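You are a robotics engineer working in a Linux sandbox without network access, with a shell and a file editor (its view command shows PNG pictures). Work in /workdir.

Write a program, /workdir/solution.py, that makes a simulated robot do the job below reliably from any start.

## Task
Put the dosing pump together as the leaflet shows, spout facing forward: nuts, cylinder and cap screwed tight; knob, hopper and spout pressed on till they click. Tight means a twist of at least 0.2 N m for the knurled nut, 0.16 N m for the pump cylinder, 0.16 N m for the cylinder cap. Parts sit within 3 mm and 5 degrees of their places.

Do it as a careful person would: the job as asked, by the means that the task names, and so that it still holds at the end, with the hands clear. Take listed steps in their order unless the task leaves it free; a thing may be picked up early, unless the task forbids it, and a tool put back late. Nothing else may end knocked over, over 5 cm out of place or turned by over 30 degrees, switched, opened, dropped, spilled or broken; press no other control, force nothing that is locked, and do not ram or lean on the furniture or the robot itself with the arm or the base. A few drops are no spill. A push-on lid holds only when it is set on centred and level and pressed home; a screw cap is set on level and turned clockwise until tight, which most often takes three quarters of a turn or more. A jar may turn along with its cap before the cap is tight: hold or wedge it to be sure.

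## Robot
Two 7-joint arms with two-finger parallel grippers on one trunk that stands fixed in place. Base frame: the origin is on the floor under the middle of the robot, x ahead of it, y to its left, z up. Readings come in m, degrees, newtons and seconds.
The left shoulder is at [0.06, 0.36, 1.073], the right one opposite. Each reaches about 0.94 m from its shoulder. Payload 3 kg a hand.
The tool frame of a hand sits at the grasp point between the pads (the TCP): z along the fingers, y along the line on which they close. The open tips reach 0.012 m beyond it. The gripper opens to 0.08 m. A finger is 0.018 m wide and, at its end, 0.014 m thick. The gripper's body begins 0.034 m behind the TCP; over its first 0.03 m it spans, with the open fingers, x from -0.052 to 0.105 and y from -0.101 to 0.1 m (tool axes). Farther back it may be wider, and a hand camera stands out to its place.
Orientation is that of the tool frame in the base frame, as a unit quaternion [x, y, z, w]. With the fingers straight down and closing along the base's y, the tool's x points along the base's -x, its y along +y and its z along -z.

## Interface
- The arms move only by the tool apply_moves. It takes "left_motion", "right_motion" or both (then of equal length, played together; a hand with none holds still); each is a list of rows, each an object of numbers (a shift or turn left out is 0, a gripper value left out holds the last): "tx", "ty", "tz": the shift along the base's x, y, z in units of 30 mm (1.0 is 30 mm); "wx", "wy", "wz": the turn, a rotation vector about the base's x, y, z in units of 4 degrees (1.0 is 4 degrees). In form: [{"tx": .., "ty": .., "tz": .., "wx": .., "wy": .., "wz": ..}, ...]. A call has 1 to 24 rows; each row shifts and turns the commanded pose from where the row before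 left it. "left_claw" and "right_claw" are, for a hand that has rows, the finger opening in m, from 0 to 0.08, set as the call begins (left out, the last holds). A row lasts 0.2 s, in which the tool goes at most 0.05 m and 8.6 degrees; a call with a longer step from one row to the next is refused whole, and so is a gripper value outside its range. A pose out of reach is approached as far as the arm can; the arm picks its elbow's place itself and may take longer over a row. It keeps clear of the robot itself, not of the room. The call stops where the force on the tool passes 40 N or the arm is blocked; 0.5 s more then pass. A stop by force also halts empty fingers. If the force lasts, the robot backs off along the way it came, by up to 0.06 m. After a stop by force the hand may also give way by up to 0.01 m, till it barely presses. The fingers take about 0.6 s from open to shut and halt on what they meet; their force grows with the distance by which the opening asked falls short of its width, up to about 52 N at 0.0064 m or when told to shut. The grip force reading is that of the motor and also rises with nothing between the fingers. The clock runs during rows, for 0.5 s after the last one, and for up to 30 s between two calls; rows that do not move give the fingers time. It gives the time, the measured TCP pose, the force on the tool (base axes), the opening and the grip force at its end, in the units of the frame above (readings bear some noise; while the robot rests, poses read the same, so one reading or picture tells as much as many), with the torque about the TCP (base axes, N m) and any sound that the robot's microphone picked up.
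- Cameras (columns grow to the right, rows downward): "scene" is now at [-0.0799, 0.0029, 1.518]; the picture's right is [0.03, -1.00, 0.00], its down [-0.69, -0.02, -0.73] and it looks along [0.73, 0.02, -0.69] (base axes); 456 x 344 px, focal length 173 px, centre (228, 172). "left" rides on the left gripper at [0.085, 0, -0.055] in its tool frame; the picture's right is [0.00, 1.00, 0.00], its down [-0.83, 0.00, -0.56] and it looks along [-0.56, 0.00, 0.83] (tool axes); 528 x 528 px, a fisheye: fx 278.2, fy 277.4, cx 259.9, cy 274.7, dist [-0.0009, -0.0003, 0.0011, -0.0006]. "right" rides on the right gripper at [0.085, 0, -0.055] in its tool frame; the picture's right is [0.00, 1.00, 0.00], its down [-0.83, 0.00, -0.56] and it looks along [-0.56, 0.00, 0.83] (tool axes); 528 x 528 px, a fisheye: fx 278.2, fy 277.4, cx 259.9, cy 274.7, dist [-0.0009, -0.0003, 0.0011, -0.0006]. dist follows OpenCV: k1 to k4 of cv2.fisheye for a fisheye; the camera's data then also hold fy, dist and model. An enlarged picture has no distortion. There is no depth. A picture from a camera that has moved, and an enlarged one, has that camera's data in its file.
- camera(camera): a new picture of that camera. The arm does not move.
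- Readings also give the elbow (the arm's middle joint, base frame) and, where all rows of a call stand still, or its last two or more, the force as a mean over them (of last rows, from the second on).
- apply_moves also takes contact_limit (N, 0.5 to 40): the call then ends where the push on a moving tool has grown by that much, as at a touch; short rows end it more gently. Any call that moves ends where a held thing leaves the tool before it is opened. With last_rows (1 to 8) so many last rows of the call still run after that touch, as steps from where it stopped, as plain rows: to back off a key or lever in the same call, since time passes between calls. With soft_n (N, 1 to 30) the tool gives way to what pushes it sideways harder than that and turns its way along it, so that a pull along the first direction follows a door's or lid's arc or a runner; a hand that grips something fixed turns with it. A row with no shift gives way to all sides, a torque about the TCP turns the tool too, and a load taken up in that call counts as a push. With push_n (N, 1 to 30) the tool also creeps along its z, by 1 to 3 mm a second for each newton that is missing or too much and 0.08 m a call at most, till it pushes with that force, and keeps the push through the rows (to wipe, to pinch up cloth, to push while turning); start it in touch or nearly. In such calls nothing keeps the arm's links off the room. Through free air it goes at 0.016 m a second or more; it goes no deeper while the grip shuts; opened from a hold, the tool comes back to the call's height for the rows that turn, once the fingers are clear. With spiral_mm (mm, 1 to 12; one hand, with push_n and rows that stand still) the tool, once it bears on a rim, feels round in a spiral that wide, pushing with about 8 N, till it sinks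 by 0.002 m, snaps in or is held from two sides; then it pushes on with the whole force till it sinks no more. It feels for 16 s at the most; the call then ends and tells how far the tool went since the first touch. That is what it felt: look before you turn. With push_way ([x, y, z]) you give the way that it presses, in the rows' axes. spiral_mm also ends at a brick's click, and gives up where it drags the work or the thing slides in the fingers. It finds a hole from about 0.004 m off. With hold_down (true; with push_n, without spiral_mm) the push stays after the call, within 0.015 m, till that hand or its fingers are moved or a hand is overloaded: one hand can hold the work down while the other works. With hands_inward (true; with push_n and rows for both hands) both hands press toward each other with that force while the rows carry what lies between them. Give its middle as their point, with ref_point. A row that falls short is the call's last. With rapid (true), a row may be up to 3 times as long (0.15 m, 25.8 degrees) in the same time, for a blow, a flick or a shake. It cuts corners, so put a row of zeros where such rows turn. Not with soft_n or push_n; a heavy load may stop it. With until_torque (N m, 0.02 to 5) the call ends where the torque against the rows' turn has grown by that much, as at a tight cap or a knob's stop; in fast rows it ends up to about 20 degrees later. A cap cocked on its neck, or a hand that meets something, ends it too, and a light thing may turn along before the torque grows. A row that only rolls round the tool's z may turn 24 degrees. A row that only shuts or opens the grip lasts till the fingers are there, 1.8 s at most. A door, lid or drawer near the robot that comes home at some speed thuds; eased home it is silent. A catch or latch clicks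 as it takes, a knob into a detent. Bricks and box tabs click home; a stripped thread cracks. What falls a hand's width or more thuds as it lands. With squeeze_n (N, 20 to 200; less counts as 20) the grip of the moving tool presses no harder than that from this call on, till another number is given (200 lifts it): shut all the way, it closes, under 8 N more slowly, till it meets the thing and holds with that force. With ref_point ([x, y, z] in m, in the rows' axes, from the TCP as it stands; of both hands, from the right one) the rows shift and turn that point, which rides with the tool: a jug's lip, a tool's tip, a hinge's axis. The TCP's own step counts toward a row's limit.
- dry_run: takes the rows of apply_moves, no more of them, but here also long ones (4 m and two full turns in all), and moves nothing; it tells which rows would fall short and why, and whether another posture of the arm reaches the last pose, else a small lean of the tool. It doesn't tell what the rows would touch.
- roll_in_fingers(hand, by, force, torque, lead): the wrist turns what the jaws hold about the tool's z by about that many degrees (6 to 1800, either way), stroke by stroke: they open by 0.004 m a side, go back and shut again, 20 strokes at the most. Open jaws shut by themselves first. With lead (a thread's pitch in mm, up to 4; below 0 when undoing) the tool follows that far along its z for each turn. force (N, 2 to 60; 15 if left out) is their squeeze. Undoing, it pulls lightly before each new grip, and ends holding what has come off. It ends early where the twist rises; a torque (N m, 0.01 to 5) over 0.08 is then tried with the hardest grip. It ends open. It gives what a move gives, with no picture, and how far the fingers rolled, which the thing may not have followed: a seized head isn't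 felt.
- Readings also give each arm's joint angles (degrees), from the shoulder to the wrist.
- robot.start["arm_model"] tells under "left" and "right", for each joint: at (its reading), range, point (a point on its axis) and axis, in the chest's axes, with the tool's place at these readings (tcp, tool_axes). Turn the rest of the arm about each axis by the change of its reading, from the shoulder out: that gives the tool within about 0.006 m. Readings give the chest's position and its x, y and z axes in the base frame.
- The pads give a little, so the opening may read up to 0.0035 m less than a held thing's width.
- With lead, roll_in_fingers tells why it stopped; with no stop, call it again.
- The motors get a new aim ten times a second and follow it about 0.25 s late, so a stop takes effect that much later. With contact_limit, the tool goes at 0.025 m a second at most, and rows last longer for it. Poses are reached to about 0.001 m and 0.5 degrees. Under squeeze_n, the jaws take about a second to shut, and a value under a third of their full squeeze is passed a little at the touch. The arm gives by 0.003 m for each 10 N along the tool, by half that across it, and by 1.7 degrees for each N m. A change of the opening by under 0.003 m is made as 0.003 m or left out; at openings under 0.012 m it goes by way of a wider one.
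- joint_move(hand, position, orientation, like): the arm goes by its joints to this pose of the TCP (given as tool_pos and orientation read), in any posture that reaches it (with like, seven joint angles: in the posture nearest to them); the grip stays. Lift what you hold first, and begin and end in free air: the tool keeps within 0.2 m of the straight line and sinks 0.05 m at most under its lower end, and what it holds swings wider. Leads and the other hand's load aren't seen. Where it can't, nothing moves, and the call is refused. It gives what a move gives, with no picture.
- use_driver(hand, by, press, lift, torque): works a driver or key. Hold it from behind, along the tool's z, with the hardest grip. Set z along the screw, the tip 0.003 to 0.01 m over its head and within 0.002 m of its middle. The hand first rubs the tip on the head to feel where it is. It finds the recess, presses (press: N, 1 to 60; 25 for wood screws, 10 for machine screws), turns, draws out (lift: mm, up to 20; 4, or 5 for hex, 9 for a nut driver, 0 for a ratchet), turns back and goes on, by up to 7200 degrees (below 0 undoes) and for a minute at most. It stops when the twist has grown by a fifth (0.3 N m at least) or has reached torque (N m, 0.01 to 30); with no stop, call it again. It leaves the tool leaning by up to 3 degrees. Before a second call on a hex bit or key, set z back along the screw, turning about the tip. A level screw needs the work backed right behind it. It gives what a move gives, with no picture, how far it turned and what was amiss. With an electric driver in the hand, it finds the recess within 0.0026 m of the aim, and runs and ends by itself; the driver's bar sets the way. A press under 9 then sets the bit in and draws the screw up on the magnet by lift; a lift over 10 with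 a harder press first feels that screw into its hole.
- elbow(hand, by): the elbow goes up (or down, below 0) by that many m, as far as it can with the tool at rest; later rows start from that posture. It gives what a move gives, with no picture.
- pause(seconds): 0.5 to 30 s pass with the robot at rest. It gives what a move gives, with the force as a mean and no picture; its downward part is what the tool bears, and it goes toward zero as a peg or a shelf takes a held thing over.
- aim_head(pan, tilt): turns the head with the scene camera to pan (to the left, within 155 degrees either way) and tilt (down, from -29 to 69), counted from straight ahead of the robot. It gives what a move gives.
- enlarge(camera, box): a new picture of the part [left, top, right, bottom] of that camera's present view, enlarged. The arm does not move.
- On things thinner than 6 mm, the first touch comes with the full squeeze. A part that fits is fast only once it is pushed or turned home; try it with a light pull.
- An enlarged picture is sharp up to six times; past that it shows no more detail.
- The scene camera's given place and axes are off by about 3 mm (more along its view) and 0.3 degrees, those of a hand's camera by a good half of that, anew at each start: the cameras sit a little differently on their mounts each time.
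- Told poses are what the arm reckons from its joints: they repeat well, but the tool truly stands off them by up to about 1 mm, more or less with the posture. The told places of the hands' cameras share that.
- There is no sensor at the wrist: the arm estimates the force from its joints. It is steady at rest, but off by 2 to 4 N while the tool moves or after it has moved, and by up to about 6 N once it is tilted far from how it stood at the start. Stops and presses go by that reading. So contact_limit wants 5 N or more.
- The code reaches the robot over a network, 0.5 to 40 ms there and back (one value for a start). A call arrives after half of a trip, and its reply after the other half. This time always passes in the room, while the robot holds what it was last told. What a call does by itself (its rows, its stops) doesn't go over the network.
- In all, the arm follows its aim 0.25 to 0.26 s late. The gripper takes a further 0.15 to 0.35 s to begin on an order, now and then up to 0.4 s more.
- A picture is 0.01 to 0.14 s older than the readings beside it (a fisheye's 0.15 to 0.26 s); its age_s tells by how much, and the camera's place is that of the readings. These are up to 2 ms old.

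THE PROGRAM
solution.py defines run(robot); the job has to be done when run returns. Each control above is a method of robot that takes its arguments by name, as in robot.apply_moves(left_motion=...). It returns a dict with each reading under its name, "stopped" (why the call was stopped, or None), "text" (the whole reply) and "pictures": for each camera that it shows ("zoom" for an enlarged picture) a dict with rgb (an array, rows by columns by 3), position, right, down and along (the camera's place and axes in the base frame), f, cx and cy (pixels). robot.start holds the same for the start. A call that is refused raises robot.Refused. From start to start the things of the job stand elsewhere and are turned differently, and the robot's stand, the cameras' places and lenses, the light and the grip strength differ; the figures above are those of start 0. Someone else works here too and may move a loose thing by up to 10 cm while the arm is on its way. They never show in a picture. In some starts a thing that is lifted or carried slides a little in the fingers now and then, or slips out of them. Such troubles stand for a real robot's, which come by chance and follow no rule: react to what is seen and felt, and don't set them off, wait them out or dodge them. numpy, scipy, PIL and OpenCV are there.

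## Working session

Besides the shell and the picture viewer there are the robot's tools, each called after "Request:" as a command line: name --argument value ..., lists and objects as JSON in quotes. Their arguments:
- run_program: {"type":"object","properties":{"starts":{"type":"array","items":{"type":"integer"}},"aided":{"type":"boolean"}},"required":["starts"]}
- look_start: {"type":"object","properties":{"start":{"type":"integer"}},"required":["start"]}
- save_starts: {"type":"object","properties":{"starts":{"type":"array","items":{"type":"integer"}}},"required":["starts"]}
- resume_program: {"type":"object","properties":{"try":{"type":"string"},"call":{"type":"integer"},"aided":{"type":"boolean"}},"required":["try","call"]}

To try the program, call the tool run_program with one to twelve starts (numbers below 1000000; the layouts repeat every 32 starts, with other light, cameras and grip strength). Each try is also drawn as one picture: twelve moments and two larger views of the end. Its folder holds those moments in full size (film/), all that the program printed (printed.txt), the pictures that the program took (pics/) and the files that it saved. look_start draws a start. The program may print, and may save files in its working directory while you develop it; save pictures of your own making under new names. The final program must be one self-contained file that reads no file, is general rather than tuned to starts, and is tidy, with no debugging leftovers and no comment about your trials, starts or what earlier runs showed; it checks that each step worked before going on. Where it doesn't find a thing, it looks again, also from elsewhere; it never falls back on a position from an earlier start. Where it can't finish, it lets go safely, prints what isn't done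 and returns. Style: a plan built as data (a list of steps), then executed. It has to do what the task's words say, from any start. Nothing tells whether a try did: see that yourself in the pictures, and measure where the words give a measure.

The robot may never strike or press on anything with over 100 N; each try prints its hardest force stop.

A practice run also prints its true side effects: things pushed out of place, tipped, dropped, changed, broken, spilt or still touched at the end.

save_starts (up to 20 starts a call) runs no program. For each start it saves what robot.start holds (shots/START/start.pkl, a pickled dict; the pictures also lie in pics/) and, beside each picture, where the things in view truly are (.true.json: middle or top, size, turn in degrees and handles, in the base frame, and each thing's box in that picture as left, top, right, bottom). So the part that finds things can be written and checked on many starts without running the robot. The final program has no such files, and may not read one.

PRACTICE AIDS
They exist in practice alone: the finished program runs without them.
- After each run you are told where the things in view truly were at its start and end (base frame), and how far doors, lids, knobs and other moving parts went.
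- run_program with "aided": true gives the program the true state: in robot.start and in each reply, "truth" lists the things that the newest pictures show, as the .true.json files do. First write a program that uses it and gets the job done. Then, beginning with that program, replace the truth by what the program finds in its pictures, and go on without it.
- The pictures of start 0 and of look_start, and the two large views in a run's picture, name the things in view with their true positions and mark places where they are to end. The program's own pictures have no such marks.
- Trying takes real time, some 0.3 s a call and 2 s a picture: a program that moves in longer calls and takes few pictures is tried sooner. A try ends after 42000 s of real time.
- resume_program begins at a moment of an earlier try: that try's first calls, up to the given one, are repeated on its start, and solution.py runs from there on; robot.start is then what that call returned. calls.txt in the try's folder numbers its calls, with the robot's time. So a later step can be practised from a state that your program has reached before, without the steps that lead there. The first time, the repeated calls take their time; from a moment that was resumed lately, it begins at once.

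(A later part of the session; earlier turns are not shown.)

```bash
cd /workdir; sed -n 1,620p dev/p3_job.py
```

```text
# ---------------------------------------------------------------- the parts and the bench

@dataclass(frozen=True)
class Grip:
    """How a kind of part is held, in mm, N and degrees."""
    height: float        # of the TCP over the part's foot
    width: float         # what the jaws read on it
    squeeze: float
    leans: tuple
    ways: tuple = (0,)   # the tool's yaws on the part
    shift: float = 0.0   # of the TCP from the part's axis, along the way
    spare: float = 10.5  # by how much the fingers may stay short of it
    waists: tuple = ()   # the heights at which a tall part is taken when it lies
    shifts: tuple = ()   # further shifts, for a part that has come to lie in a tight spot

    def holds(self):
        """The tool's poses in the part's frame."""
        return [frame(turn("z", way) @ (self.shift, 0, self.height) * MM, pointing(way, lean) @ turn("z", flip))
                for way in self.ways for lean in self.leans for flip in (0, 180)]


FLAT, LOW, TALL = (0, -10, 10), (0, 10, 20), (0, 10, 20, 30, 40)
ALONG = (-85, -45, 45, 85)
GRIPS = {
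    "block": Grip(24, 48, 200, FLAT, shifts=ALONG),
    "gasket": Grip(3, 47.4, 20, (0,), shifts=ALONG),
    "cover": Grip(20, 48, 200, FLAT, shifts=ALONG),
    "hopper": Grip(84, 54.6, 30, TALL, waists=(22, 74)),
    "knob": Grip(16, 24.7, 30, LOW),
    "spout": Grip(48.5, 18.5, 40, LOW, (45, 135), 5.5, waists=(18,)),
    "seat": Grip(22, 23, 30, LOW),
    "piston": Grip(85, 9.3, 30, TALL, waists=(32, 60)),
    "cylinder": Grip(68, 33.4, 30, TALL, waists=(24, 50)),
    "cap": Grip(17, 41, 30, LOW),
    "nut": Grip(16, 27, 30, LOW),
    "ball": Grip(18.5, 14.6, 20, (0,), spare=1, shifts=(4.5,)),
}
# Where the gasket's sides can't be got at, one finger dips into a port's hole and the other takes its end.
PINCH, PINCHED_AT = Grip(14, 39.3, 20, (25, 35), (-90, 90), spare=2.5), 87.5
PAIRED = ("seat", "ball", "nut")
# The rests that parts have in their trays: offset along the part, length, breadth and height (mm).
RESTS = {
    "ball": [(0, 24, 24, 5)],
    "spout": [(0, 24, 24, 10)],
    "hopper": [(0, 28, 28, 10)],
    "piston": [(0, 37, 37, 8)],
    "cylinder": [(0, 37, 37, 8)],
    "gasket": [(u, 10, 36, 12) for u in (-75, -25, 25, 75)],
}
MEETING = (0.62, 0.0, 1.06)  # where one hand holds a part up for the other
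LAYING = 18  # the cost of setting a part down so that it has to be taken up once more
STUD_STAGES = (74, 62)  # heights (mm) just under the studs' tips and under the step where their threads end


@dataclass(eq=False)
class Part:
    kind: str
    pose: np.ndarray
    fast: bool = False     # it has clicked home
    stray: bool = False    # it has left its place in the tray, and may rest in any posture
    doubted: bool = False  # its pose is only a guess
    holder: Hand = None    # the hand that holds it up for the other

    @property
    def model(self):
        return MODELS[self.kind]

    @property
    def fallen(self):
        return tilt_of(self.pose) > 32

    @property
    def lying(self):
        return self.fallen and bool(GRIPS[self.kind].waists)

    def style(self, hold):
        return PINCH if self.model.length and abs(hold[0, 1]) > 0.7 else GRIPS[self.kind]

    def width(self, hold):
        """What the jaws read on it when it is held so."""
        if self.lying:
            return 2 * self.model.shapes[0].radius_near(hold[2, 3], 8 * MM) - 0.7 * MM
        return self.style(hold).width * MM

    def opening(self, hold):
        """How wide the jaws are on the way to this hold."""
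        skew = np.arcsin(abs(hold[2, 1]))
        margin = 12 if self.stray and not self.holder else 16 if self.model.length else 21
        return self.width(hold) / np.cos(skew) + (18 * np.tan(skew) + margin) * MM

    def grip(self, hold):
        """Its pose in the tool's frame after the jaws have shut: it slides to their middle and, if round, turns."""
        held = inverse(hold)
        if not self.model.length:
            axis = held[:3, 2]
            held = frame(rotation=Rotation.align_vectors([axis * (1, 0, 1)], [axis])[0].as_matrix()) @ held
        if self.style(hold) is not PINCH:
            held[1, 3] = 0
        return held

    def spine(self):
        half = max(self.model.length / 2 - self.model.breadth, 0) / MM
        return lattice(np.linspace(-half, half, 1 + int(half / 10)), 0, 0)

    def core(self, levels):
        """Points in its own frame, on so many levels from its top down, that it keeps within its breadth of."""
        spine = lattice(0, (0, -20, -40), 0) if self.model.nozzle else self.spine()
        return (spine + UP * np.linspace(self.model.height, 0, levels)[:, None, None]).reshape(-1, 3)

    def hull(self):
        return (self.core(2)[:, None] + circle(8) * self.model.breadth).reshape(-1, 3)

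    def posts(self, base=np.eye(4)):
        """Upright posts that cover it: rows of x, y, radius and top."""
        pose, breadth = base @ self.pose, self.model.breadth
        slope = np.hypot(*pose[:2, 2])
        if self.model.length and slope > 0.07:
            face = lattice(np.linspace(-103, 103, 27), np.linspace(-19, 19, 5), self.model.height / MM)
            return [(x, y, 5 * MM, z) for x, y, z in moved(pose, face)]
        core = self.core(1 + int(self.model.height * slope / (10 * MM)) + self.fallen)
        radii = [self.model.shapes[0].radius_near(z, 6 * MM) if self.fallen and self.model.coat else breadth
                 for z in core[:, 2]]
        return [(x, y, radius, z + slope * radius) for (x, y, z), radius in zip(moved(pose, core), radii)]

    def holds(self):
        """The tool's poses, in its frame, in which it could be taken, in sets that hold it alike."""
        grip = GRIPS[self.kind]
        if self.model.length or not self.fallen:
            turns = np.array([upright((0, 0, 0), yaw) for yaw in np.arange(0, 360, self.model.period or 15)])
            leans = TALL if self.stray and not self.holder and not self.model.length else grip.leans
            holds = [hold for shift in (grip.shift, *grip.shifts * self.stray)
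                     for hold in replace(grip, leans=leans, shift=shift).holds()]
            if self.kind == "gasket" and self.stray:
                holds += [frame((PINCHED_AT * MM, 0, 0)) @ hold for hold in PINCH.holds()]
            elif self.model.length and abs(self.pose[2, 1]) > 0.05:
                plumb = frame(rotation=turn("x", -np.degrees(np.arctan2(*self.pose[2, 1:3]))))
                holds += [plumb @ raised(hold, -abs(self.pose[2, 1]) * self.model.breadth) for hold in holds]
            return [turns @ hold for hold in holds]
        bearing, back = yaw_of(self.pose[:, 2:]), inverse(self.pose)
        if self.lying:
            return [np.array([back @ frame(moved(self.pose, UP * waist * MM),
                                           pointing(bearing + flip + side * skew, lean))
                              for side in (-1, 1)])
                    for waist in grip.waists for flip in (0, 180)
                    for lean in range(-40, 31, 10) for skew in (0, 15, 30, 45)]
        level = back @ frame(place_of(self.pose), turn("ZY", (bearing, tilt_of(self.pose))))
        turns = np.array([level @ upright((0, 0, 0), yaw) for yaw in range(0, 360, 15)])
        grips = [replace(grip, leans=[*range(0, 51, 10), *range(55, 121, 5)]),
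                 replace(grip, leans=range(125, 181, 5), height=self.model.height / MM - grip.height)]
        return [turns @ hold for each in grips for hold in each.holds()]


@dataclass
class Load:
    part: Part
    grip: np.ndarray  # the part's pose in the tool's frame
    width: float
    goal: np.ndarray = None  # its pose at home, in the stand's frame, if it is to be mounted
    tries: int = 0


def flat(place):
    return complex(place[0], place[1])


def outside(pose, points, length=MODELS["tray"].length, breadth=2 * MODELS["tray"].breadth):
    """How far points of the table, given as complex numbers, lie outside a rectangle, such as a tray."""
    local = (points - flat(place_of(pose))) / flat(pose[:, 0])
    return np.maximum(np.abs(local.real) - length / 2, np.abs(local.imag) - breadth / 2)


def around(place, reach):
    return np.array([(place[0] - reach, place[0] + reach), (place[1] - reach, place[1] + reach)])


def group(shapes, paint=()):
    """Shapes that are fitted as one; they lie within the room of the finished pump."""
    return Model(shapes, paint, 0.0, 0.19, 0.06, 0.24)


class Bench:
    """What is known of the things on the table, and how the hands look for them."""

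    def __init__(self, robot):
        self.hands = self.left, self.right = Hand(robot, "left", self), Hand(robot, "right", self)
        self.busy = None
        self.stand = None
        self.stand_moved = False
        self.loose = []
        self.fitted = []  # with their poses in the stand's frame
        self.last_seen = {}
        self.snags = []  # the tool's poses at the setbacks of the present step
        self.trays = {}
        self.terraces = []  # low rectangles, each over those before it: pose, length, breadth and top
        self.front, self.back = 0.57, 1.0  # where the table begins, and where the leaflet may begin

    def site(self, u, height):
        return self.stand @ frame((u * MM, 0, height * MM))

    def posts(self, without=None):
        posts = [post for part in self.loose if part is not without for post in part.posts()]
        posts += [post for part in self.loose if part.holder and part is not without for post in part.holder.posts()]
        if self.stand is not None:
            posts += [post for part in self.fitted if part is not without for post in part.posts(self.stand)]
            posts += [(x, y, 4 * MM, z) for x, y, z in moved(self.stand, lattice((-STUD, STUD), 0, 79))]
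        return np.array(posts).reshape(-1, 4)

    def assembly(self, without=None):
        parts = [Placed(part.model, part.pose) for part in self.fitted if part is not without]
        return group([MODELS["stand"]] + parts, MODELS["stand"].paint)

    def in_tray(self, place, inset=0.0):
        return any(outside(tray, flat(place)) < -inset for tray in self.trays.values())

    def covered(self, ground, spots, without=None):
        """The heights of the ground at points of the table, with the stand's plate and the flat parts on it."""
        flats = [(part.model, part.pose) for part in self.loose if not (part.doubted or part.fallen or part is without)]
        if self.stand is not None:
            flats += [(MODELS["stand"], self.stand)] + [(part.model, self.stand @ part.pose) for part in self.fitted]
        for model, pose in flats:
            if model.length:
                face = pose @ frame(UP * model.face)
                top = face[2, 3] - ((spots - flat(place_of(face))) * flat(face[:, 2]).conjugate()).real / face[2, 2]
                inside = outside(face, spots, model.length, 2 * model.breadth) < MM
                ground = np.maximum(ground, top * inside)
        return ground

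    def headroom(self, points, without=None):
        """How far each set of points keeps above the table, the leaflet, the trays and all that is flat."""
        spots = points[..., 0] + 1j * points[..., 1]
        ground = TABLE + 1.8 * np.maximum(spots.real - self.back, 0) * (np.abs(spots.imag) < 0.33)
        for pose, length, breadth, top in self.terraces:
            ground[outside(pose, spots, length, breadth) < 0] = top
        return (points[..., 2] - self.covered(ground, spots, without)).min(-1)

    def floor(self, place):
        """The height on which a loose part lies there."""
        return float(self.covered(TRAY if self.in_tray(place) else TABLE, flat(place)))

    # ---- sharing the room

    def use(self, hand):
        """Gives the room over the table to this hand."""
        for other in self.hands:
            if other is not hand and not other.parked and not any(part.holder is other for part in self.loose):
                other.park()
        self.busy = hand
        return hand

    def free_hand(self, spot):
        return self.use(min(self.hands,
                            key=lambda hand: apart(hand.shoulder, spot) + bool(hand.load) - 0.1 * (hand is self.busy)))

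    def lookouts(self, near):
        """Brings a camera over this spot first and then over all the others; after that, again from the side."""
        others = [(x, y) for x in (0.66, 0.84) for y in (-0.45, -0.2, 0.05, 0.3, 0.55)]
        for swing in (0, 90):
            for spot in [near[:2]] + sorted(others, key=lambda spot: apart(spot, near)):
                hand = self.free_hand(spot)
                rotation = pointing(-swing * hand.sign)
                way = spot + 0.04 * rotation[:2, 0] - hand.shoulder[:2]
                way *= min(1.0, 0.76 / np.linalg.norm(way))
                hand.travel(frame((*hand.shoulder[:2] + way, 1.01), rotation), claw=0.08)
                yield hand, around(spot, 0.17)

    # ---- finding

    def note_tray(self, side, picture):
        area = around((0.75, picture.eye[1]), 0.18)
        seen = max((fit([picture], MODELS["tray"], guess @ upright((0, 0, 0), yaw))
                    for guess in upright_guesses(picture, MODELS["tray"], area, TABLE, np.arange(0, 180, 3.0), 3)
                    for yaw in (0, -1.5, 1.5)), key=lambda seen: seen.support * seen.colour ** 2, default=best([]))
        if seen.score < 0.15:
            raise Setback("no tray is in view")
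        self.trays[side] = seen.pose
        self.terraces += [(seen.pose, 281 * MM, 241 * MM, TABLE + 11 * MM), (seen.pose, 264 * MM, 224 * MM, TRAY)]
        return seen.pose

    def note_rests(self, tray):
        for part in self.loose:
            if outside(tray, flat(place_of(part.pose))) < 0:
                pose = part.pose if part.model.length else frame(place_of(part.pose), tray[:3, :3])
                self.terraces += [(pose @ frame((u * MM, 0, 0)), length * MM, breadth * MM, TRAY + height * MM)
                                  for u, length, breadth, height in RESTS.get(part.kind, ())]

    def note_front(self, picture):
        xs = np.arange(0.45, 0.65, 3 * MM)
        plan, shown = picture.plan(xs, picture.eye[1] + np.arange(-0.2, 0.2, 5 * MM), TABLE)
        on_table = (likeness(plan, "table") * shown).mean(1)
        self.front = xs[np.argmax(on_table[4:] - on_table[:-4]) + 2]

    def missing(self, kind):
        known = self.loose + self.fitted + [hand.load.part for hand in self.hands if hand.load]
        return (2 if kind in PAIRED else 1) - sum(part.kind == kind for part in known)

    def tiles(self, hand, area, models, margin):
        """Pictures that show these models anywhere in the area, each with its share of the area."""
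        area[0] = np.clip(area[0], self.front, self.back + 0.1)
        if models[0].length:
            return [(hand.view(), area)]
        heights = np.array([TABLE, TRAY + max(model.height for model in models)]) / MM
        halves = [[(low, (low + high) / 2), ((low + high) / 2, high)] for low, high in area]
< truncated lines 305-348 >
...dle) + model.height + model.length / 3]
        poses = np.array([hand.within_reach(frame(top + over * MM * UP, pointing(yaw)))
                          for over in (45, 85, 130) for yaw in range(0, 360, 15)])
        costs = hand.drawbacks(poses, 0.08, self.posts(part), middle) + poses[:, 2, 3] / (30 * MM)
        pictures = []
        for _ in range(2):
            pose = poses[np.argmin(costs + np.abs(hand.roll(poses) - hand.wrist) / 150)]
            hand.travel(pose, claw=0.08)
            pictures.append(hand.closeup(middle + circle(8) * (model.size / 2 + 35 * MM)))
            costs += 3 * (1 + poses[:, :3, 0] @ pose[:3, 0]) ** 2
        self.loose.remove(part)
        seen = best(self.detect_unknown(pictures, model, around(middle, 30 * MM), 3), "merit")
        if seen.proves(model):
            plumb = tilt_of(seen.pose) < (1.5 if model.length else 5)
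            self.loose.insert(0, Part(part.kind, erected(model, seen.pose) if plumb else seen.pose, stray=True))
            self.back = max(self.back, model.box(seen.pose, 0)[:, 0].max())

    def find(self, kind):
        """A loose part of this kind. Doubts are cleared first, and while one is missing the table is searched."""
        for part in [part for part in self.loose if part.doubted]:
            self.last_seen[part.kind] = middle_of(part.model, part.pose)
            self.examine(part)
        suspects = self.suspects(kind)
        while self.missing(kind):
            suspect = next(suspects, None)
            if suspect is None:
                raise Lost(f"a {kind} is nowhere to be seen")
            self.loose.append(suspect)
            self.examine(suspect)
        return next(part for part in self.loose if part.kind == kind)

    def lose(self, kind, pose):
        """Notes that a part has gone from this pose, and may have fallen."""
        middle = middle_of(MODELS[kind], pose)
        below = resting(MODELS[kind], np.r_[middle[:2], self.floor(middle)], levelled(pose)[:3, :3])
        self.loose.insert(0, Part(kind, below, doubted=True))

    def fit_stand(self, picture, guess, without=None):
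        """Fits the stand with what is on it, from a few turns of the guess."""
        model, spread = self.assembly(without), (5 * MM, 5 * MM, 0.3 * MM, 0.02, 0.02, 2)
        return max((fit([picture], model, guess @ upright((0, 0, 0), yaw), spread, 6 * MM) for yaw in (0, -1.6, 1.6)),
                   key=lambda seen: seen.support)

    def find_stand(self):
        known = [] if self.stand is None else [self.stand]
        for hand, area in self.lookouts(place_of(known[0]) if known else (0.75, 0.06)):
            picture = hand.view()
            poses = known + upright_guesses(picture, MODELS["stand"], area, TABLE, np.arange(0, 360, 4.0), 3)
            seen = best(self.fit_stand(picture, pose) for pose in poses)
            if seen.score > 0.35:
                self.stand, self.stand_moved = upright((*seen.pose[:2, 3], TABLE), yaw_of(seen.pose)), False
                return
        raise Setback("the stand is nowhere to be seen")

    # ---- measuring from close by

    def measure_loose(self, hand, part):
        """Measures a part from over it."""
        model, before, limits = part.model, part.pose, (8 * MM, 14)
        picture, middle = hand.closeup(model.box(before, 20 * MM)), middle_of(model, before)
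        if part.holder:
            tool, limits = part.holder.pose, (18 * MM, 60)
            picture = picture.behind([Placed(Gripper(part.holder.width), tool)])
            poses = [tool @ twist((slid * MM, 0, 0, 0, swung, 0)) @ inverse(tool) @ before
                     for slid in (0, -6, 6) for swung in (0, -9, 9)]
            spread = (4 * MM, MM, 3 * MM, 0.5, 5, 0.5)
            seen = best((fit([picture], model.all_over(), pose, spread, 3 * MM, tool) for pose in poses), "merit")
            seen, found = aim_nozzle(picture, model, seen, 45), seen.proves(model, 0.4)
        elif part.stray:
            seen = fit([picture.behind(self.screens(middle, model.size / 2, part))], model.all_over(), before,
                       (2 * MM, 2 * MM, 0.2 * MM, 0.2, 0.2, 1), 3 * MM, frame(middle))
            found = seen.proves(model, 0.4) or seen.support > 0.5
        else:
            yaws = yaw_of(before) + np.arange(-12, 13, 4)
            seen = best(detect(picture, model, around(middle, 20 * MM), lambda _: before[2, 3], yaws, 2)
                        + [fit([picture], model, before)])
            seen.pose[2, 3], found = before[2, 3], seen.score > 0.33
        pose = turned_like(model, seen.pose, before)
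        changes = apart(middle, middle_of(model, pose)), np.linalg.norm(difference(before, pose)[1])
        if not found or np.greater(changes, limits).any():
            raise Setback(f"the {part.kind} is not where it was")
        part.pose = pose

    @staticmethod
    def measure_load(hand):
        """Measures how the part sits in the fingers, where it may have slid or swung."""
        model, guess = hand.load.part.model, hand.pose @ hand.load.grip
        picture = hand.closeup(model.box(guess, 12 * MM))
        tilt = 2.5 if hand.load.part.stray else max(0.3, model.height / (80 * MM))
        if model.length:
            spread = (3 * MM, 0.5 * MM, 3 * MM, 0.3, 3, 0.5)
            changes = [(0, 0, z * MM, 0, swing, 0) for z in (0, -4, -8) for swing in (0, -3, 3)]
        else:
            spread = (2 * MM, 2 * MM, 0.05 * MM, tilt, tilt, 3 if model.period else 1e-3)
            changes = [(0, 0, z * MM, 0, 0, 0) for z in (0, 2, 3, 4, *range(-2, -11, -1))]

        def merit(seen):
            shift = (place_of(seen.pose) - place_of(guess)) / MM
            return seen.support - 0.08 * np.hypot(*shift[:2]) - (0.05 if model.length else 0.15) * (abs(shift[2]) > 1.5)

        seen = max((fit([picture], model, guess @ twist(change), spread, 2 * MM) for change in changes), key=merit)
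        if seen.support < 0.25:
            raise Setback(f"the {hand.load.part.kind} can't be made out in the fingers")
        if model.squat and not hand.load.part.stray:  # what was measured at the pick is as sure as this fit
            seen.pose[:2, 3] = (seen.pose[:2, 3] + guess[:2, 3]) / 2
        hand.load.grip = inverse(hand.pose) @ seen.pose

    def measure_stand(self, hand, points, without=None):
        """Measures the stand, with what is on it, by the edges near these points; gives the picture."""
        picture = hand.closeup(points)
        if hand.load:
            picture.screens.append(Placed(hand.load.part.model, hand.pose @ hand.load.grip))
        if without:
            picture.screens.append(Placed(without.model, self.stand @ without.pose))
        seen = self.fit_stand(picture, self.stand, without)
        if seen.support < 0.33:
            self.stand_moved = True
            raise Setback("the stand is not where it was")
        self.stand = upright((*seen.pose[:2, 3], TABLE), yaw_of(seen.pose))
        return picture

    def inspect(self, hand, part):
        """Where a part truly sits on the stand, from over it; None if it isn't there."""
        self.measure_stand(hand, part.model.box(self.stand @ part.pose, 18 * MM), without=part)
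        model, expected = part.model, self.stand @ part.pose
        picture = hand.closeup(model.box(expected, 18 * MM))
        if part.kind == "ball":
            crown = replace(model, paint=model.paint[:1])
            return expected if colour_agreement(picture, crown, expected) > 0.15 else None
        picture.screens.append(Placed(self.assembly(part), self.stand))
        spread = (MM, MM, 3 * MM, 1, 3 if model.length else 1, 3 if model.period else 1e-3)
        changes = [(0, 0, z * MM, 0, swing, 0) for z in (0, 4, 8, 13, 19, 26)
                   for swing in ((0, -3, 3) if model.length and z else (0,))]
        seen = max((fit([picture], model, expected @ twist(change), spread, 3 * MM) for change in changes),
                   key=lambda seen: seen.support - 0.05 * apart(place_of(seen.pose), place_of(expected)) / MM)
        seen = aim_nozzle(picture, model, seen)
        return seen.pose if seen.support > (0.45 if seen.colour > 0.3 else 0.6) else None

    # ---- after a setback

    def recover(self):
        """Frees the working hand, notes where a load that it has lost may be, and finds the stand if need be."""
        hand = self.busy
        if hand:
            self.snags.append(hand.pose)
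            if hand.load:
                self.check_load(hand)
            if not hand.load:
                hand.move(claw=hand.width + 12 * MM, still=1)
            hand.move(hand.within_reach(raised(hand.pose, 30 * MM)), contact_limit=20, still=2)
            hand.resume_aim()
        for part in [part for part in self.loose if part.holder]:
            hand = self.use(part.holder)
            self.loose.remove(part)
            hand.load = Load(Part(part.kind, part.pose, stray=True), inverse(hand.pose) @ part.pose, hand.width)
        if self.stand_moved:
            self.find_stand()

    def check_load(self, hand):
        """Feels whether the hand still holds its load, and as before."""
        load, pose = hand.load, hand.pose @ hand.load.grip
        hand.move(claw=0, still=10)
        if hand.width < 4 * MM:
            hand.load = None
            if load.goal is not None and alike(pose, self.stand @ load.goal, 30 * MM, 20):
                self.fitted.append(Part(load.part.kind, load.goal))
            else:
                self.lose(load.part.kind, pose)
        elif abs(hand.width - load.width) > 3 * MM:
            load.goal = None


# ---------------------------------------------------------------- taking parts up and setting them down

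def shortfall(bench, part, holds):
    """How far the fingers have to stay back from these holds to keep clear of the ground."""
    tips = np.vstack([finger_points(width)[:12] for width in (part.opening(holds[0]), part.width(holds[0]))])
    poses, back = part.pose @ holds, np.zeros(len(holds))
    for _ in range(2):
        lacking = (0 if part.model.length else 1.2 * MM) - bench.headroom(carried(drawn_back(poses, back), tips), part)
        back += np.maximum(lacking, 0) / np.maximum(-poses[:, 2, 2], 0.3)
    return back


def off_centre(hold):
    return np.hypot(*hold[:2, 3])


def skewed(hold):
    return abs(hold[2, 1]) > 0.1


def erecting_lean(grip):
    """The tool's lean at which a part that is held so stands upright."""
    return np.degrees(np.arctan2(-grip[0, 2], -grip[2, 2]))


def cost_of_taking(bench, hand, part, holds, posts):
    poses, opening, back = part.pose @ holds, part.opening(holds[0]), shortfall(bench, part, holds)
    posts = np.vstack([posts, part.holder.posts()]) if part.holder else posts
    cost = hand.drawbacks(drawn_back(poses, back), opening, posts, moved(part.pose, UP * part.model.face))
    if part.holder:
        cost += 3 * np.abs(poses[:, :3, 1] @ part.holder.pose[:3, 1])
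    if part.lying:
        gripper = carried(drawn_back(holds, back), np.vstack([BODY_POINTS, finger_points(opening)]))
        cost += sum(3 * crowding(shape.gaps(gripper), 5 * MM)
                    for shape in part.model.shapes if isinstance(shape, Lathe))
    return (cost + (back / (7 * MM)) ** 2 + lack(-back, -part.style(holds[0]).spare * MM, 0.4 * MM)
            + (holds[:, 2, 1] / 0.22) ** 2 + (off_centre(holds[0]) / (25 * MM)) ** 2 + lack(-opening, -0.08, MM)
            + np.abs(hand.roll(poses) - hand.wrist) / 200)


def pick_up(bench, hand, part, hold):
    """Takes a part up, or out of the other hand; if that fails, its pose is in doubt."""
    grip, width, opening = part.style(hold), part.width(hold), part.opening(hold)
    over = 110 if part.model.length else 60 if part.fallen else 45
    bench.use(hand).travel(raised(part.pose @ hold, over * MM), claw=opening)
    part.doubted = True
    bench.measure_loose(hand, part)
    grasp = drawn_back(part.pose @ hold, shortfall(bench, part, hold[None])[0])
    near = frame(15 * MM * (UP - grasp[2, 1] * grasp[:3, 1])) @ grasp
    hand.move(raised(near, (30 if part.stray else 15) * MM))
    hand.feel(near, grasp)
    if (place_of(part.pose @ hold) - place_of(hand.pose)) @ grasp[:3, 2] > (grip.spare + 2.5) * MM:
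        raise Setback(f"the fingers met something on the way to the {part.kind}")
    hand.close_on(width, grip.squeeze, opening - width - 6 * MM if part.lying or skewed(hold) else 2.5 * MM)
    bench.loose.remove(part)
    hold, askew = inverse(part.pose) @ hand.pose, hand.width > width + 3 * MM
    hand.load = Load(part, inverse(hold) if askew else part.grip(hold), hand.width)
    if part.holder:
        part.holder.move(claw=part.holder.width + 16 * MM, still=2)
        part.holder.move(drawn_back(part.holder.aim, 70 * MM), firmly=True)
        bench.use(hand)
    hand.rise(20 * MM, stride=10 * MM)


def cost_of_offering(part, grip):
    """The cost of holding a lying part up for the other hand, which has to keep clear of this one."""
    if not part.lying or not 45 < erecting_lean(grip) < 115:
        return np.inf
    body = moved(inverse(grip), BODY_POINTS)
    top = body[np.hypot(body[:, 0], body[:, 1]) < 0.11, 2].max()
    return 2 + crowding((GRIPS[part.kind].height + 34) * MM - top, 12 * MM)


def offer(bench, hand):
    """Holds the hand's load upright, from the side, where the other hand can take it."""
    kind, grip = hand.load.part.kind, hand.load.grip
    hand.travel(frame(MEETING, pointing(-95 * hand.sign, erecting_lean(grip))))
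    hand.load = bench.busy = None
    bench.loose.insert(0, Part(kind, hand.pose @ grip, stray=True, holder=hand))


def free_spots(bench, hand, part):
    """The roomiest flat places in and between the trays that the hand reaches, with a cost for each."""
    cell, (right, left) = 5 * MM, sorted(tray[1, 3] for tray in bench.trays.values())
    xs, ys = np.arange(bench.front, bench.back, cell), np.arange(right - 0.18, left + 0.18, cell)
    grid = np.stack(np.broadcast_arrays(xs[:, None], ys[None, :], 0.0), -1)
    ground, spots = -bench.headroom(grid[:, :, None]), grid[..., 0] + 1j * grid[..., 1]
    in_tray = np.min([outside(tray, spots) for tray in bench.trays.values()], 0) < 0
    free = (ground < TRAY + MM) & (in_tray | ((right < ys) & (ys < left)))
    for x, y, radius, _ in bench.posts(part):
        free &= np.abs(spots - complex(x, y)) > radius + 8 * MM
    cells = cv2.distanceTransform(np.pad(free, 1).astype(np.uint8), cv2.DIST_L2, 5)[1:-1, 1:-1]
    room = cell * cells - part.model.breadth
    cost = (lack(room, 30 * MM, 12 * MM) + lack(room, 8 * MM, MM) + 1.0 * ~in_tray - room / (50 * MM)
            + lack(-np.abs(spots - flat(hand.shoulder)), -0.68, 35 * MM)
            + ~in_tray * lack(xs - bench.front, 0.1, 0.02)[:, None])
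    found = []
    for _ in range(16 if part.model.length else 6):
        index = np.unravel_index(np.argmin(cost), cost.shape)
        found.append((grid[index] + UP * ground[index], cost[index]))
        cost[np.abs(spots - spots[index]) < 40 * MM] = np.inf
```

```bash
cd /workdir; sed -n 303,350p dev/p3_job.py; echo ......; sed -n 620,900p dev/p3_job.py
```

```text
        heights = np.array([TABLE, TRAY + max(model.height for model in models)]) / MM
        halves = [[(low, (low + high) / 2), ((low + high) / 2, high)] for low, high in area]
        tiles = [np.array([xs, ys]) for xs in halves[0] for ys in halves[1]]
        return [(hand.closeup(lattice(*(tile + (-margin, margin)) / MM, heights)), tile) for tile in tiles]

    def note_parts(self, hand, kinds, tray):
        """Notes the parts of these kinds that stand in a tray."""
        tiles = self.tiles(hand, around(place_of(tray), 0.14), [MODELS[kind] for kind in kinds], 20 * MM)
        for kind in kinds:
            floor = (lambda _: TRAY + 12 * MM) if kind == "gasket" else self.floor
            sightings = [seen for picture, tile in tiles for seen in detect(picture, MODELS[kind], tile, floor)]
            for seen in sorted(sightings, key=lambda seen: -seen.score - 0.25 * self.in_tray(seen.pose[:, 3], 20 * MM)):
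                face, posts = moved(seen.pose, UP * MODELS[kind].face), self.posts()
                clear = gaps(np.linspace(face, tiles[0][0].eye, 60), posts[posts[:, 3] > face[2] - 6 * MM]) > 3 * MM
                if seen.score > 0.3 and clear and self.missing(kind):
                    self.loose.append(Part(kind, seen.pose))

    def screens(self, place, reach, without=None):
        """The known things within reach of a place, as shapes that may hide others."""
        things = [Placed(part.model, part.pose) for part in self.loose if part is not without]
        things += [] if self.stand is None else [Placed(self.assembly(), self.stand)]
        return [thing for thing in things if apart(place_of(thing.pose), place) < reach + thing.shape.size]

    def detect_unknown(self, pictures, model, area, count):
        """Sightings of a model in any posture within the area, in the room that the known things leave free."""
        screens, posts = self.screens(area.mean(1), (np.ptp(area, axis=1).max() + model.size) / 2), self.posts()
        return detect_stray([picture.behind(screens) for picture in pictures], model, area, self.floor,
                            lambda pose: gaps(middle_of(model, pose)[None], posts) > 0, count)

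    def suspects(self, kind):
        """What looks like a part of this kind from each of the lookouts."""
        model = MODELS[kind]
        for hand, area in self.lookouts(self.last_seen.get(kind, (0.76, 0.35 if model.length else -0.25))):
            sightings = [seen for picture, tile in self.tiles(hand, area, [model], model.size / 2 + 10 * MM)
                         for seen in self.detect_unknown([picture], model, tile, 2) if seen.proves(model, 0.4)]
            for _ in range(3):
                if sightings:
                    pose = best(sightings, "merit").pose
                    sightings = [seen for seen in sightings
                                 if apart(*map(partial(middle_of, model), (seen.pose, pose))) > 15 * MM]
                    yield Part(kind, pose, doubted=True)

    def examine(self, part):
        """Looks at a doubted part from two sides, and either measures it or forgets it."""
        model, middle = part.model, middle_of(part.model, part.pose)
        hand, top = self.free_hand(middle), np.r_[middle[:2], self.floor(middle) + model.height + model.length / 3]
        poses = np.array([hand.within_reach(frame(top + over * MM * UP, pointing(yaw)))
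                          for over in (45, 85, 130) for yaw in range(0, 360, 15)])
......
        cost[np.abs(spots - spots[index]) < 40 * MM] = np.inf
    return found


def way_down(bench, hand, part, grip, spots):
    """The cost and the tool's pose of the best way to let go of a part that is held so.

    It is to stand; where the hand can't lean far enough for that, it is laid with its top toward the arm."""
    model, posts, width = part.model, bench.posts(part), part.width(inverse(grip)) + 10 * MM
    places = np.array([upright(place, yaw) for place, _ in spots for yaw in range(0, 360, 15)])
    fixed = np.repeat([cost for _, cost in spots], 24)
    options, askew = [(np.inf, None)], model.coat and abs(grip[1, 2]) > 0.15
    for lying in (0, -90, 90) if model.coat else (0,):
        for slant in (0, -8, 8, -16, 16, -24, 24) if model.squat and model.coat else (0,):
            lean = wrapped(erecting_lean(grip) + lying + slant)
            if not -56 < lean < 46 or abs(lean) > abs(lean - slant) or (askew and not lying):
                continue
            poses = places @ resting(model, np.zeros(3), pointing(0, lean) @ grip[:3, :3])
            tools = poses @ inverse(grip)
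            drop = np.max([0 * fixed, 8 * MM - bench.headroom(carried(tools, BODY_POINTS)),
                           MM - bench.headroom(carried(tools, finger_points(width)))], 0)
            tools[:, 2, 3] += drop
            hull = carried(poses, part.hull())
            cost = (fixed + hand.drawbacks(tools, width, posts) + (slant / 11) ** 2 + abs(lean) / 40
                    + (drop / (5 * MM if model.squat or model.length or lying else 1.5 * MM)) ** 2
                    + lack(gaps(hull, posts), 22 * MM, 4 * MM)
                    + lack(hand.reach_to_spare(drawn_back(tools, 20 * MM)), 8 * MM, 3 * MM))
            if lying:
                top = poses[:, 0, 2] + 1j * poses[:, 1, 2]
                cost += LAYING + (np.angle(top / flat(hand.shoulder - spots[0][0]), deg=True) / 45) ** 2
            elif model.period:
                yaws = np.degrees(np.arctan2(poses[:, 1, 0], poses[:, 0, 0]))
                cost += lack(-np.abs(wrapped(yaws - yaw_of(bench.stand), model.period)), -60,
                             20 if model.length else 100)
                cost += lack(bench.headroom(hull), -MM, 0.5 * MM)
            options.append((cost.min(), tools[np.argmin(cost)]))
    return min(options, key=lambda option: option[0])


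def set_down(bench, hand):
    """Lets go of the hand's load on a free spot."""
    part, grip = hand.load.part, hand.load.grip
    _, goal = way_down(bench, hand, part, grip, free_spots(bench, hand, part))
    if goal is None:
        raise Setback(f"the {part.kind} can't be set down")
    above = raised(frame(place_of(goal), pointing(heading(goal))), 80 * MM)
    bench.use(hand).travel(above)
    hand.travel(raised(goal, 35 * MM))
    hand.feel(raised(goal, -MM), still=1)
    if hand.pose[2, 3] > goal[2, 3] + 15 * MM:
        raise Setback(f"the {part.kind} met something on its way down")
    hand.load = None
    bench.loose.insert(0, Part(part.kind, hand.pose @ grip, doubted=True))
    hand.move(claw=hand.width + 12 * MM, still=1)
    clear = drawn_back(hand.aim, 20 * MM)
    hand.move(clear, raised(clear, 20 * MM + part.model.height), firmly=True)
    hand.travel(raised(frame(place_of(hand.aim), above[:3, :3]), 0))


def best_move(bench, part, may_offer=False):
    """The best way to take a part up and to leave it better: the cost, the hand, its hold and what it then does."""
    posts, picks, options = bench.posts(part), [], [(np.inf, None, None, None)]
    for hand in [hand for hand in bench.hands if hand is not part.holder]:
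        spots = free_spots(bench, hand, part)
        for holds in part.holds():
            poses = part.pose @ holds
            holds = holds[(poses[:, 2, 2] < -0.55) & (hand.reach_to_spare(poses) > 0)]
            if len(holds):
                costs = cost_of_taking(bench, hand, part, holds, posts)
                hold = holds[np.argmin(costs)]
                grip = part.grip(drawn_back(hold, shortfall(bench, part, hold[None])[0]))
                picks.append((costs.min(), hand, hold, grip, spots))
                if may_offer:
                    options.append((costs.min() + cost_of_offering(part, grip), hand, hold, offer))
    for cost, hand, hold, grip, spots in sorted(picks, key=lambda pick: pick[0]):
        if cost + LAYING * part.lying < min(6 * HOPELESS, *(option[0] for option in options)):
            options.append((cost + way_down(bench, hand, part, grip, spots)[0], hand, hold, set_down))
    return min(options, key=lambda option: option[0])


def rearrange(bench, part):
    """Moves a part that can't be mounted from where it lies, or else what is in its way."""
    cost, *way = best_move(bench, part, True)
    options, loose = [(cost, part, *way)], bench.loose
    for other in loose if cost > 1.5 * HOPELESS and not part.holder else ():
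        if other is not part and apart(place_of(other.pose), place_of(part.pose)) < 0.15:
            bench.loose = [each for each in loose if each is not other]
            then, bench.loose = best_move(bench, part, True)[0], loose
            if then < cost - 15:
                first, *way = best_move(bench, other)
                options.append((first + then + 5, other, *way))
    cost, chosen, hand, hold, leave = min(options, key=lambda option: option[0])
    if cost > 8 * HOPELESS:
        part.doubted = True
        raise Setback(f"no hand gets at the {part.kind}")
    pick_up(bench, hand, chosen, hold)
    leave(bench, hand)


# ---------------------------------------------------------------- steps

class Survey:
    """Calibrates the cameras and finds the trays, the parts and the stand."""

    def __str__(self):
        return "finding the parts"

    def do(self, bench):
        for hand, plates in ((bench.right, False), (bench.left, True)):
            bench.use(hand).travel(frame((0.72, 0.39 if plates else -0.22, 1.02), pointing(0)), claw=0.08)
            hand.calibrate()
            view = hand.view()
            bench.note_front(view)
            kinds = [kind for kind in GRIPS if bool(MODELS[kind].length) == plates]
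            tray = bench.note_tray(hand.side, view)
            bench.note_parts(hand, kinds, tray)
            bench.note_rests(tray)
        bench.find_stand()
        corners = [MODELS["stand"].box(bench.stand, 0), MODELS["tray"].box(bench.trays["right"], 0)]
        bench.back = np.max(corners, (0, 1))[0] + 30 * MM


class BringNear:
    """Draws the stand by its studs to where the arms can work on it with the tool upright.

    Points of the table are complex numbers here. A stand that is pulled by one stud trails
    behind it like a cart, with TRAIL for its wheelbase."""
    TRAIL = 0.2
    SIDES = np.array([-1, 1])[:, None, None]
    WAYS = np.exp(1j * np.radians(np.arange(0, 360, 15)))[:, None]
    LENGTHS = np.arange(1, 11) * 0.02
    RIM = np.r_[np.add.outer((-60j, 60j), np.linspace(-120, 120, 13)).ravel(),
                np.add.outer((-120, 120), np.linspace(-40j, 40j, 5)).ravel()] * MM

    def __str__(self):
        return "bringing the stand within reach"

    def room(self, bench, centres, axes):
        """How far the stand keeps from the trays, from parts outside them and from tipping over the table's edge."""
        rim = centres[..., None] + axes[..., None] * self.RIM
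        strays = [post for part in bench.loose if part.pose[2, 3] < TRAY for post in part.posts()]
        return np.min([15 * MM + 3 * (rim.real.min(-1) - bench.front)]
                      + [outside(tray, rim).min(-1) for tray in bench.trays.values()]
                      + [np.abs(rim - flat(post)).min(-1) - post[2] for post in strays], 0)

    @staticmethod
    def awkwardness(bench, cover, centres, axes):
        """The cost of working on the stand there: for reach and for turning the cover to fit it."""
        left, right = bench.hands
        studs = np.max([np.abs(centres + u * MM * axes - flat(right.shoulder)) for u in (-STUD, STUD)], 0)
        rolls = [np.angle(axis / (centre - flat(left.shoulder)), deg=True) + 45
                 for centre, axis in ((centres, axes), (flat(place_of(cover)), flat(cover[:, 0])))]
        return (lack(-studs, -0.775, 5 * MM) + lack(-np.abs(centres - flat(left.shoulder)), -0.77, 5 * MM)
                + np.min([strain(rolls[0] + flip) + strain(rolls[1] + flip) for flip in (0, 180)], 0).clip(0, 14))

    def pulls(self, bench, centre, axis):
        """Where each pull (by side, way and length) takes the stand, and what it costs."""
        end = axis * self.SIDES
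        angle = np.angle(end / self.WAYS)
        after = self.WAYS * np.exp(2j * np.arctan(np.tan(angle / 2) * np.exp(-self.LENGTHS / self.TRAIL)))
        start = centre + STUD * MM * end
        finish = start + self.WAYS * self.LENGTHS
        centres, axes = finish - STUD * MM * after, after * self.SIDES
        wanted = min(15 * MM, self.room(bench, np.array(centre), np.array(axis)))
        tightest = np.minimum.accumulate(self.room(bench, centres, axes), -1)
        stretch = np.min([np.maximum(np.abs(start - flat(hand.shoulder)), np.abs(finish - flat(hand.shoulder)))
                          for hand in bench.hands], 0)
        cost = (3 + 8 * self.LENGTHS + lack(tightest, wanted, 4 * MM) + lack(-stretch, -0.785, 4 * MM)
                + lack(-np.abs(angle), -1.8, 0.2))
        return np.stack([centres, axes, cost], -1).reshape(-1, 3)

    def best_pull(self, bench):
        """The stud and the shift that begin the best way of up to three pulls; None if the stand may stay."""
        cover = bench.find("cover").pose
        centre, axis = flat(place_of(bench.stand)), flat(bench.stand[:, 0])
        least, choice = self.awkwardness(bench, cover, centre, axis), None
        ends = self.pulls(bench, centre, axis)
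        firsts = np.arange(len(ends))
        for pulls_left in (2, 1, 0):
            costs, awkward = ends[:, 2].real, self.awkwardness(bench, cover, ends[:, 0], ends[:, 1])
            index = np.argmin(costs + awkward)
            if costs[index] + awkward[index] < least:
                least, choice = costs[index] + awkward[index], firsts[index]
            order = [i for i in np.argsort(costs + 0.3 * np.sqrt(awkward))[:20000] if costs[i] + 3 < least]
            if not order or not pulls_left:
                break
            cells = np.round(ends[order, 0] / 0.025) + 1000 * np.round(np.angle(ends[order, 1]) / 0.2)
            order = np.array(order)[np.sort(np.unique(cells, return_index=True)[1])[:150]]
            ends = np.vstack([self.pulls(bench, *ends[i, :2]) + (0, 0, costs[i]) for i in order])
            firsts = np.repeat(firsts[order], len(ends) // len(order))
        if choice is None:
            return None
        side, way, length = np.unravel_index(choice, (2, len(self.WAYS), len(self.LENGTHS)))
        shift = self.WAYS[way, 0] * self.LENGTHS[length]
        return STUD * self.SIDES[side, 0, 0], np.array([shift.real, shift.imag, 0])

    @staticmethod
    def pull(bench, u, shift):
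        stud, posts = place_of(bench.site(u, 60)), bench.posts()
        posts = posts[np.linalg.norm(posts[:, :2] - stud[:2], axis=1) > MM]
        poses = np.array([frame(stud, pointing(yaw)) for yaw in range(0, 360, 10)])
        across = np.abs(poses[:, :3, 0] @ shift) / np.linalg.norm(shift)
        stages = [frame(share * shift) @ poses for share in (0, 0.5, 1)]
        costs = np.array([np.max([hand.drawbacks(stage, 0.04, posts) for stage in stages], 0)
                          + 2 * across + np.abs(hand.roll(poses) - hand.wrist) / 200 + 2 * (hand is not bench.busy)
                          for hand in bench.hands])
        which, index = np.unravel_index(np.argmin(costs), costs.shape)
        hand = bench.use(bench.hands[which])
        hand.travel(raised(poses[index], 60 * MM), claw=0.04)
        bench.measure_stand(hand, stud + lattice((-60, 60), (-60, 60), (-46, 19)))
        grasp = frame(place_of(bench.site(u, 60)), poses[index, :3, :3])
        if hand.feel(raised(grasp, 40 * MM), grasp):
            raise Setback("the fingers met something on the way to the stud")
        hand.close_on(7.5 * MM, 200)
        hand.move(raised(grasp, 8 * MM), frame(shift + 8 * MM * UP) @ grasp, contact_limit=36)
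        hand.move(frame((*hand.aim[:2, 3], grasp[2, 3]), grasp[:3, :3]), stride=4 * MM)
        hand.move(claw=0.04, still=1)
        bench.stand = frame(place_of(hand.pose) - place_of(grasp)) @ bench.stand
        hand.rise(45 * MM)

    def do(self, bench):
        for _ in range(6):
            pull = self.best_pull(bench)
            if pull is None:
                return
            self.pull(bench, *pull)
            bench.find_stand()


def best_of(bench, poses, width, posts, watched=None):
    """The hand, and which of these tool poses, with the fewest drawbacks."""
    costs = np.array([hand.drawbacks(poses, width, posts, watched) + np.abs(hand.roll(poses) - hand.wrist) / 100
                      + 5 * (hand is not bench.busy) for hand in bench.hands])
    which, index = np.unravel_index(np.argmin(costs), costs.shape)
    if costs.min() > 2 * HOPELESS:
        raise Setback("no hand gets there")
    return bench.use(bench.hands[which]), index


def hover_over(bench, part, height, width, above=35):
    """Brings a hand upright over a fitted part and measures the stand there.

    Gives the hand, and its pose with the TCP on the part's axis at this height (mm) over the table."""
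    u = part.pose[0, 3] / MM
    poses = np.array([frame(place_of(bench.site(u, height)), pointing(yaw)) for yaw in range(0, 360, 5)])
    hand, index = best_of(bench, poses, width, bench.posts(part),
                          moved(bench.stand @ part.pose, UP * part.model.height))
    hand.travel(raised(poses[index], above * MM), claw=width)
    bench.measure_stand(hand, part.model.box(bench.stand @ part.pose, 18 * MM), without=part)
    return hand, frame(place_of(bench.site(u, height)), poses[index, :3, :3])


def push_down(bench, part, depths):
    """Pushes on a fitted part with the fingertips, by these further depths (mm) or till it clicks."""
    top = (part.pose[2, 3] + part.model.height) / MM
    hand, pose = hover_over(bench, part, top + 12, max(0, GRIPS[part.kind].width - 16) * MM)
    hand.settle(raised(pose, 12 * MM))
    hand.clicked, bias = False, hand.force
    hand.feel(raised(hand.aim, -16 * MM))
    for depth in depths:
        giving = np.clip(hand.force - bias, -10, 10) * (0.15 * MM, 0.15 * MM, 0)
        if hand.clicked or hand.move(frame(giving - depth * MM * UP) @ hand.aim, stride=9 * MM, firmly=True):
            break
    hand.move(frame((*hand.aim[:2, 3], pose[2, 3] + 35 * MM), hand.aim[:3, :3]), still=2)
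    hand.resume_aim()
    return hand.clicked


class Align:
    """Turns a part about its axis till it faces the stand's front; once it has clicked, it won't turn."""

    def __str__(self):
        return "turning it to face forward"

    def do(self, bench, part):
        grip, holds = GRIPS[part.kind], np.vstack(part.holds())
        opening = (grip.width + 9) * MM
        for _ in range(0 if part.fast else 3):
            hand, index = best_of(bench, bench.stand @ part.pose @ holds, opening, bench.posts(part))
            hand.travel(raised(bench.stand @ part.pose @ holds[index], 40 * MM), claw=opening)
            seen, wanted = bench.inspect(hand, part), bench.stand @ part.pose
```

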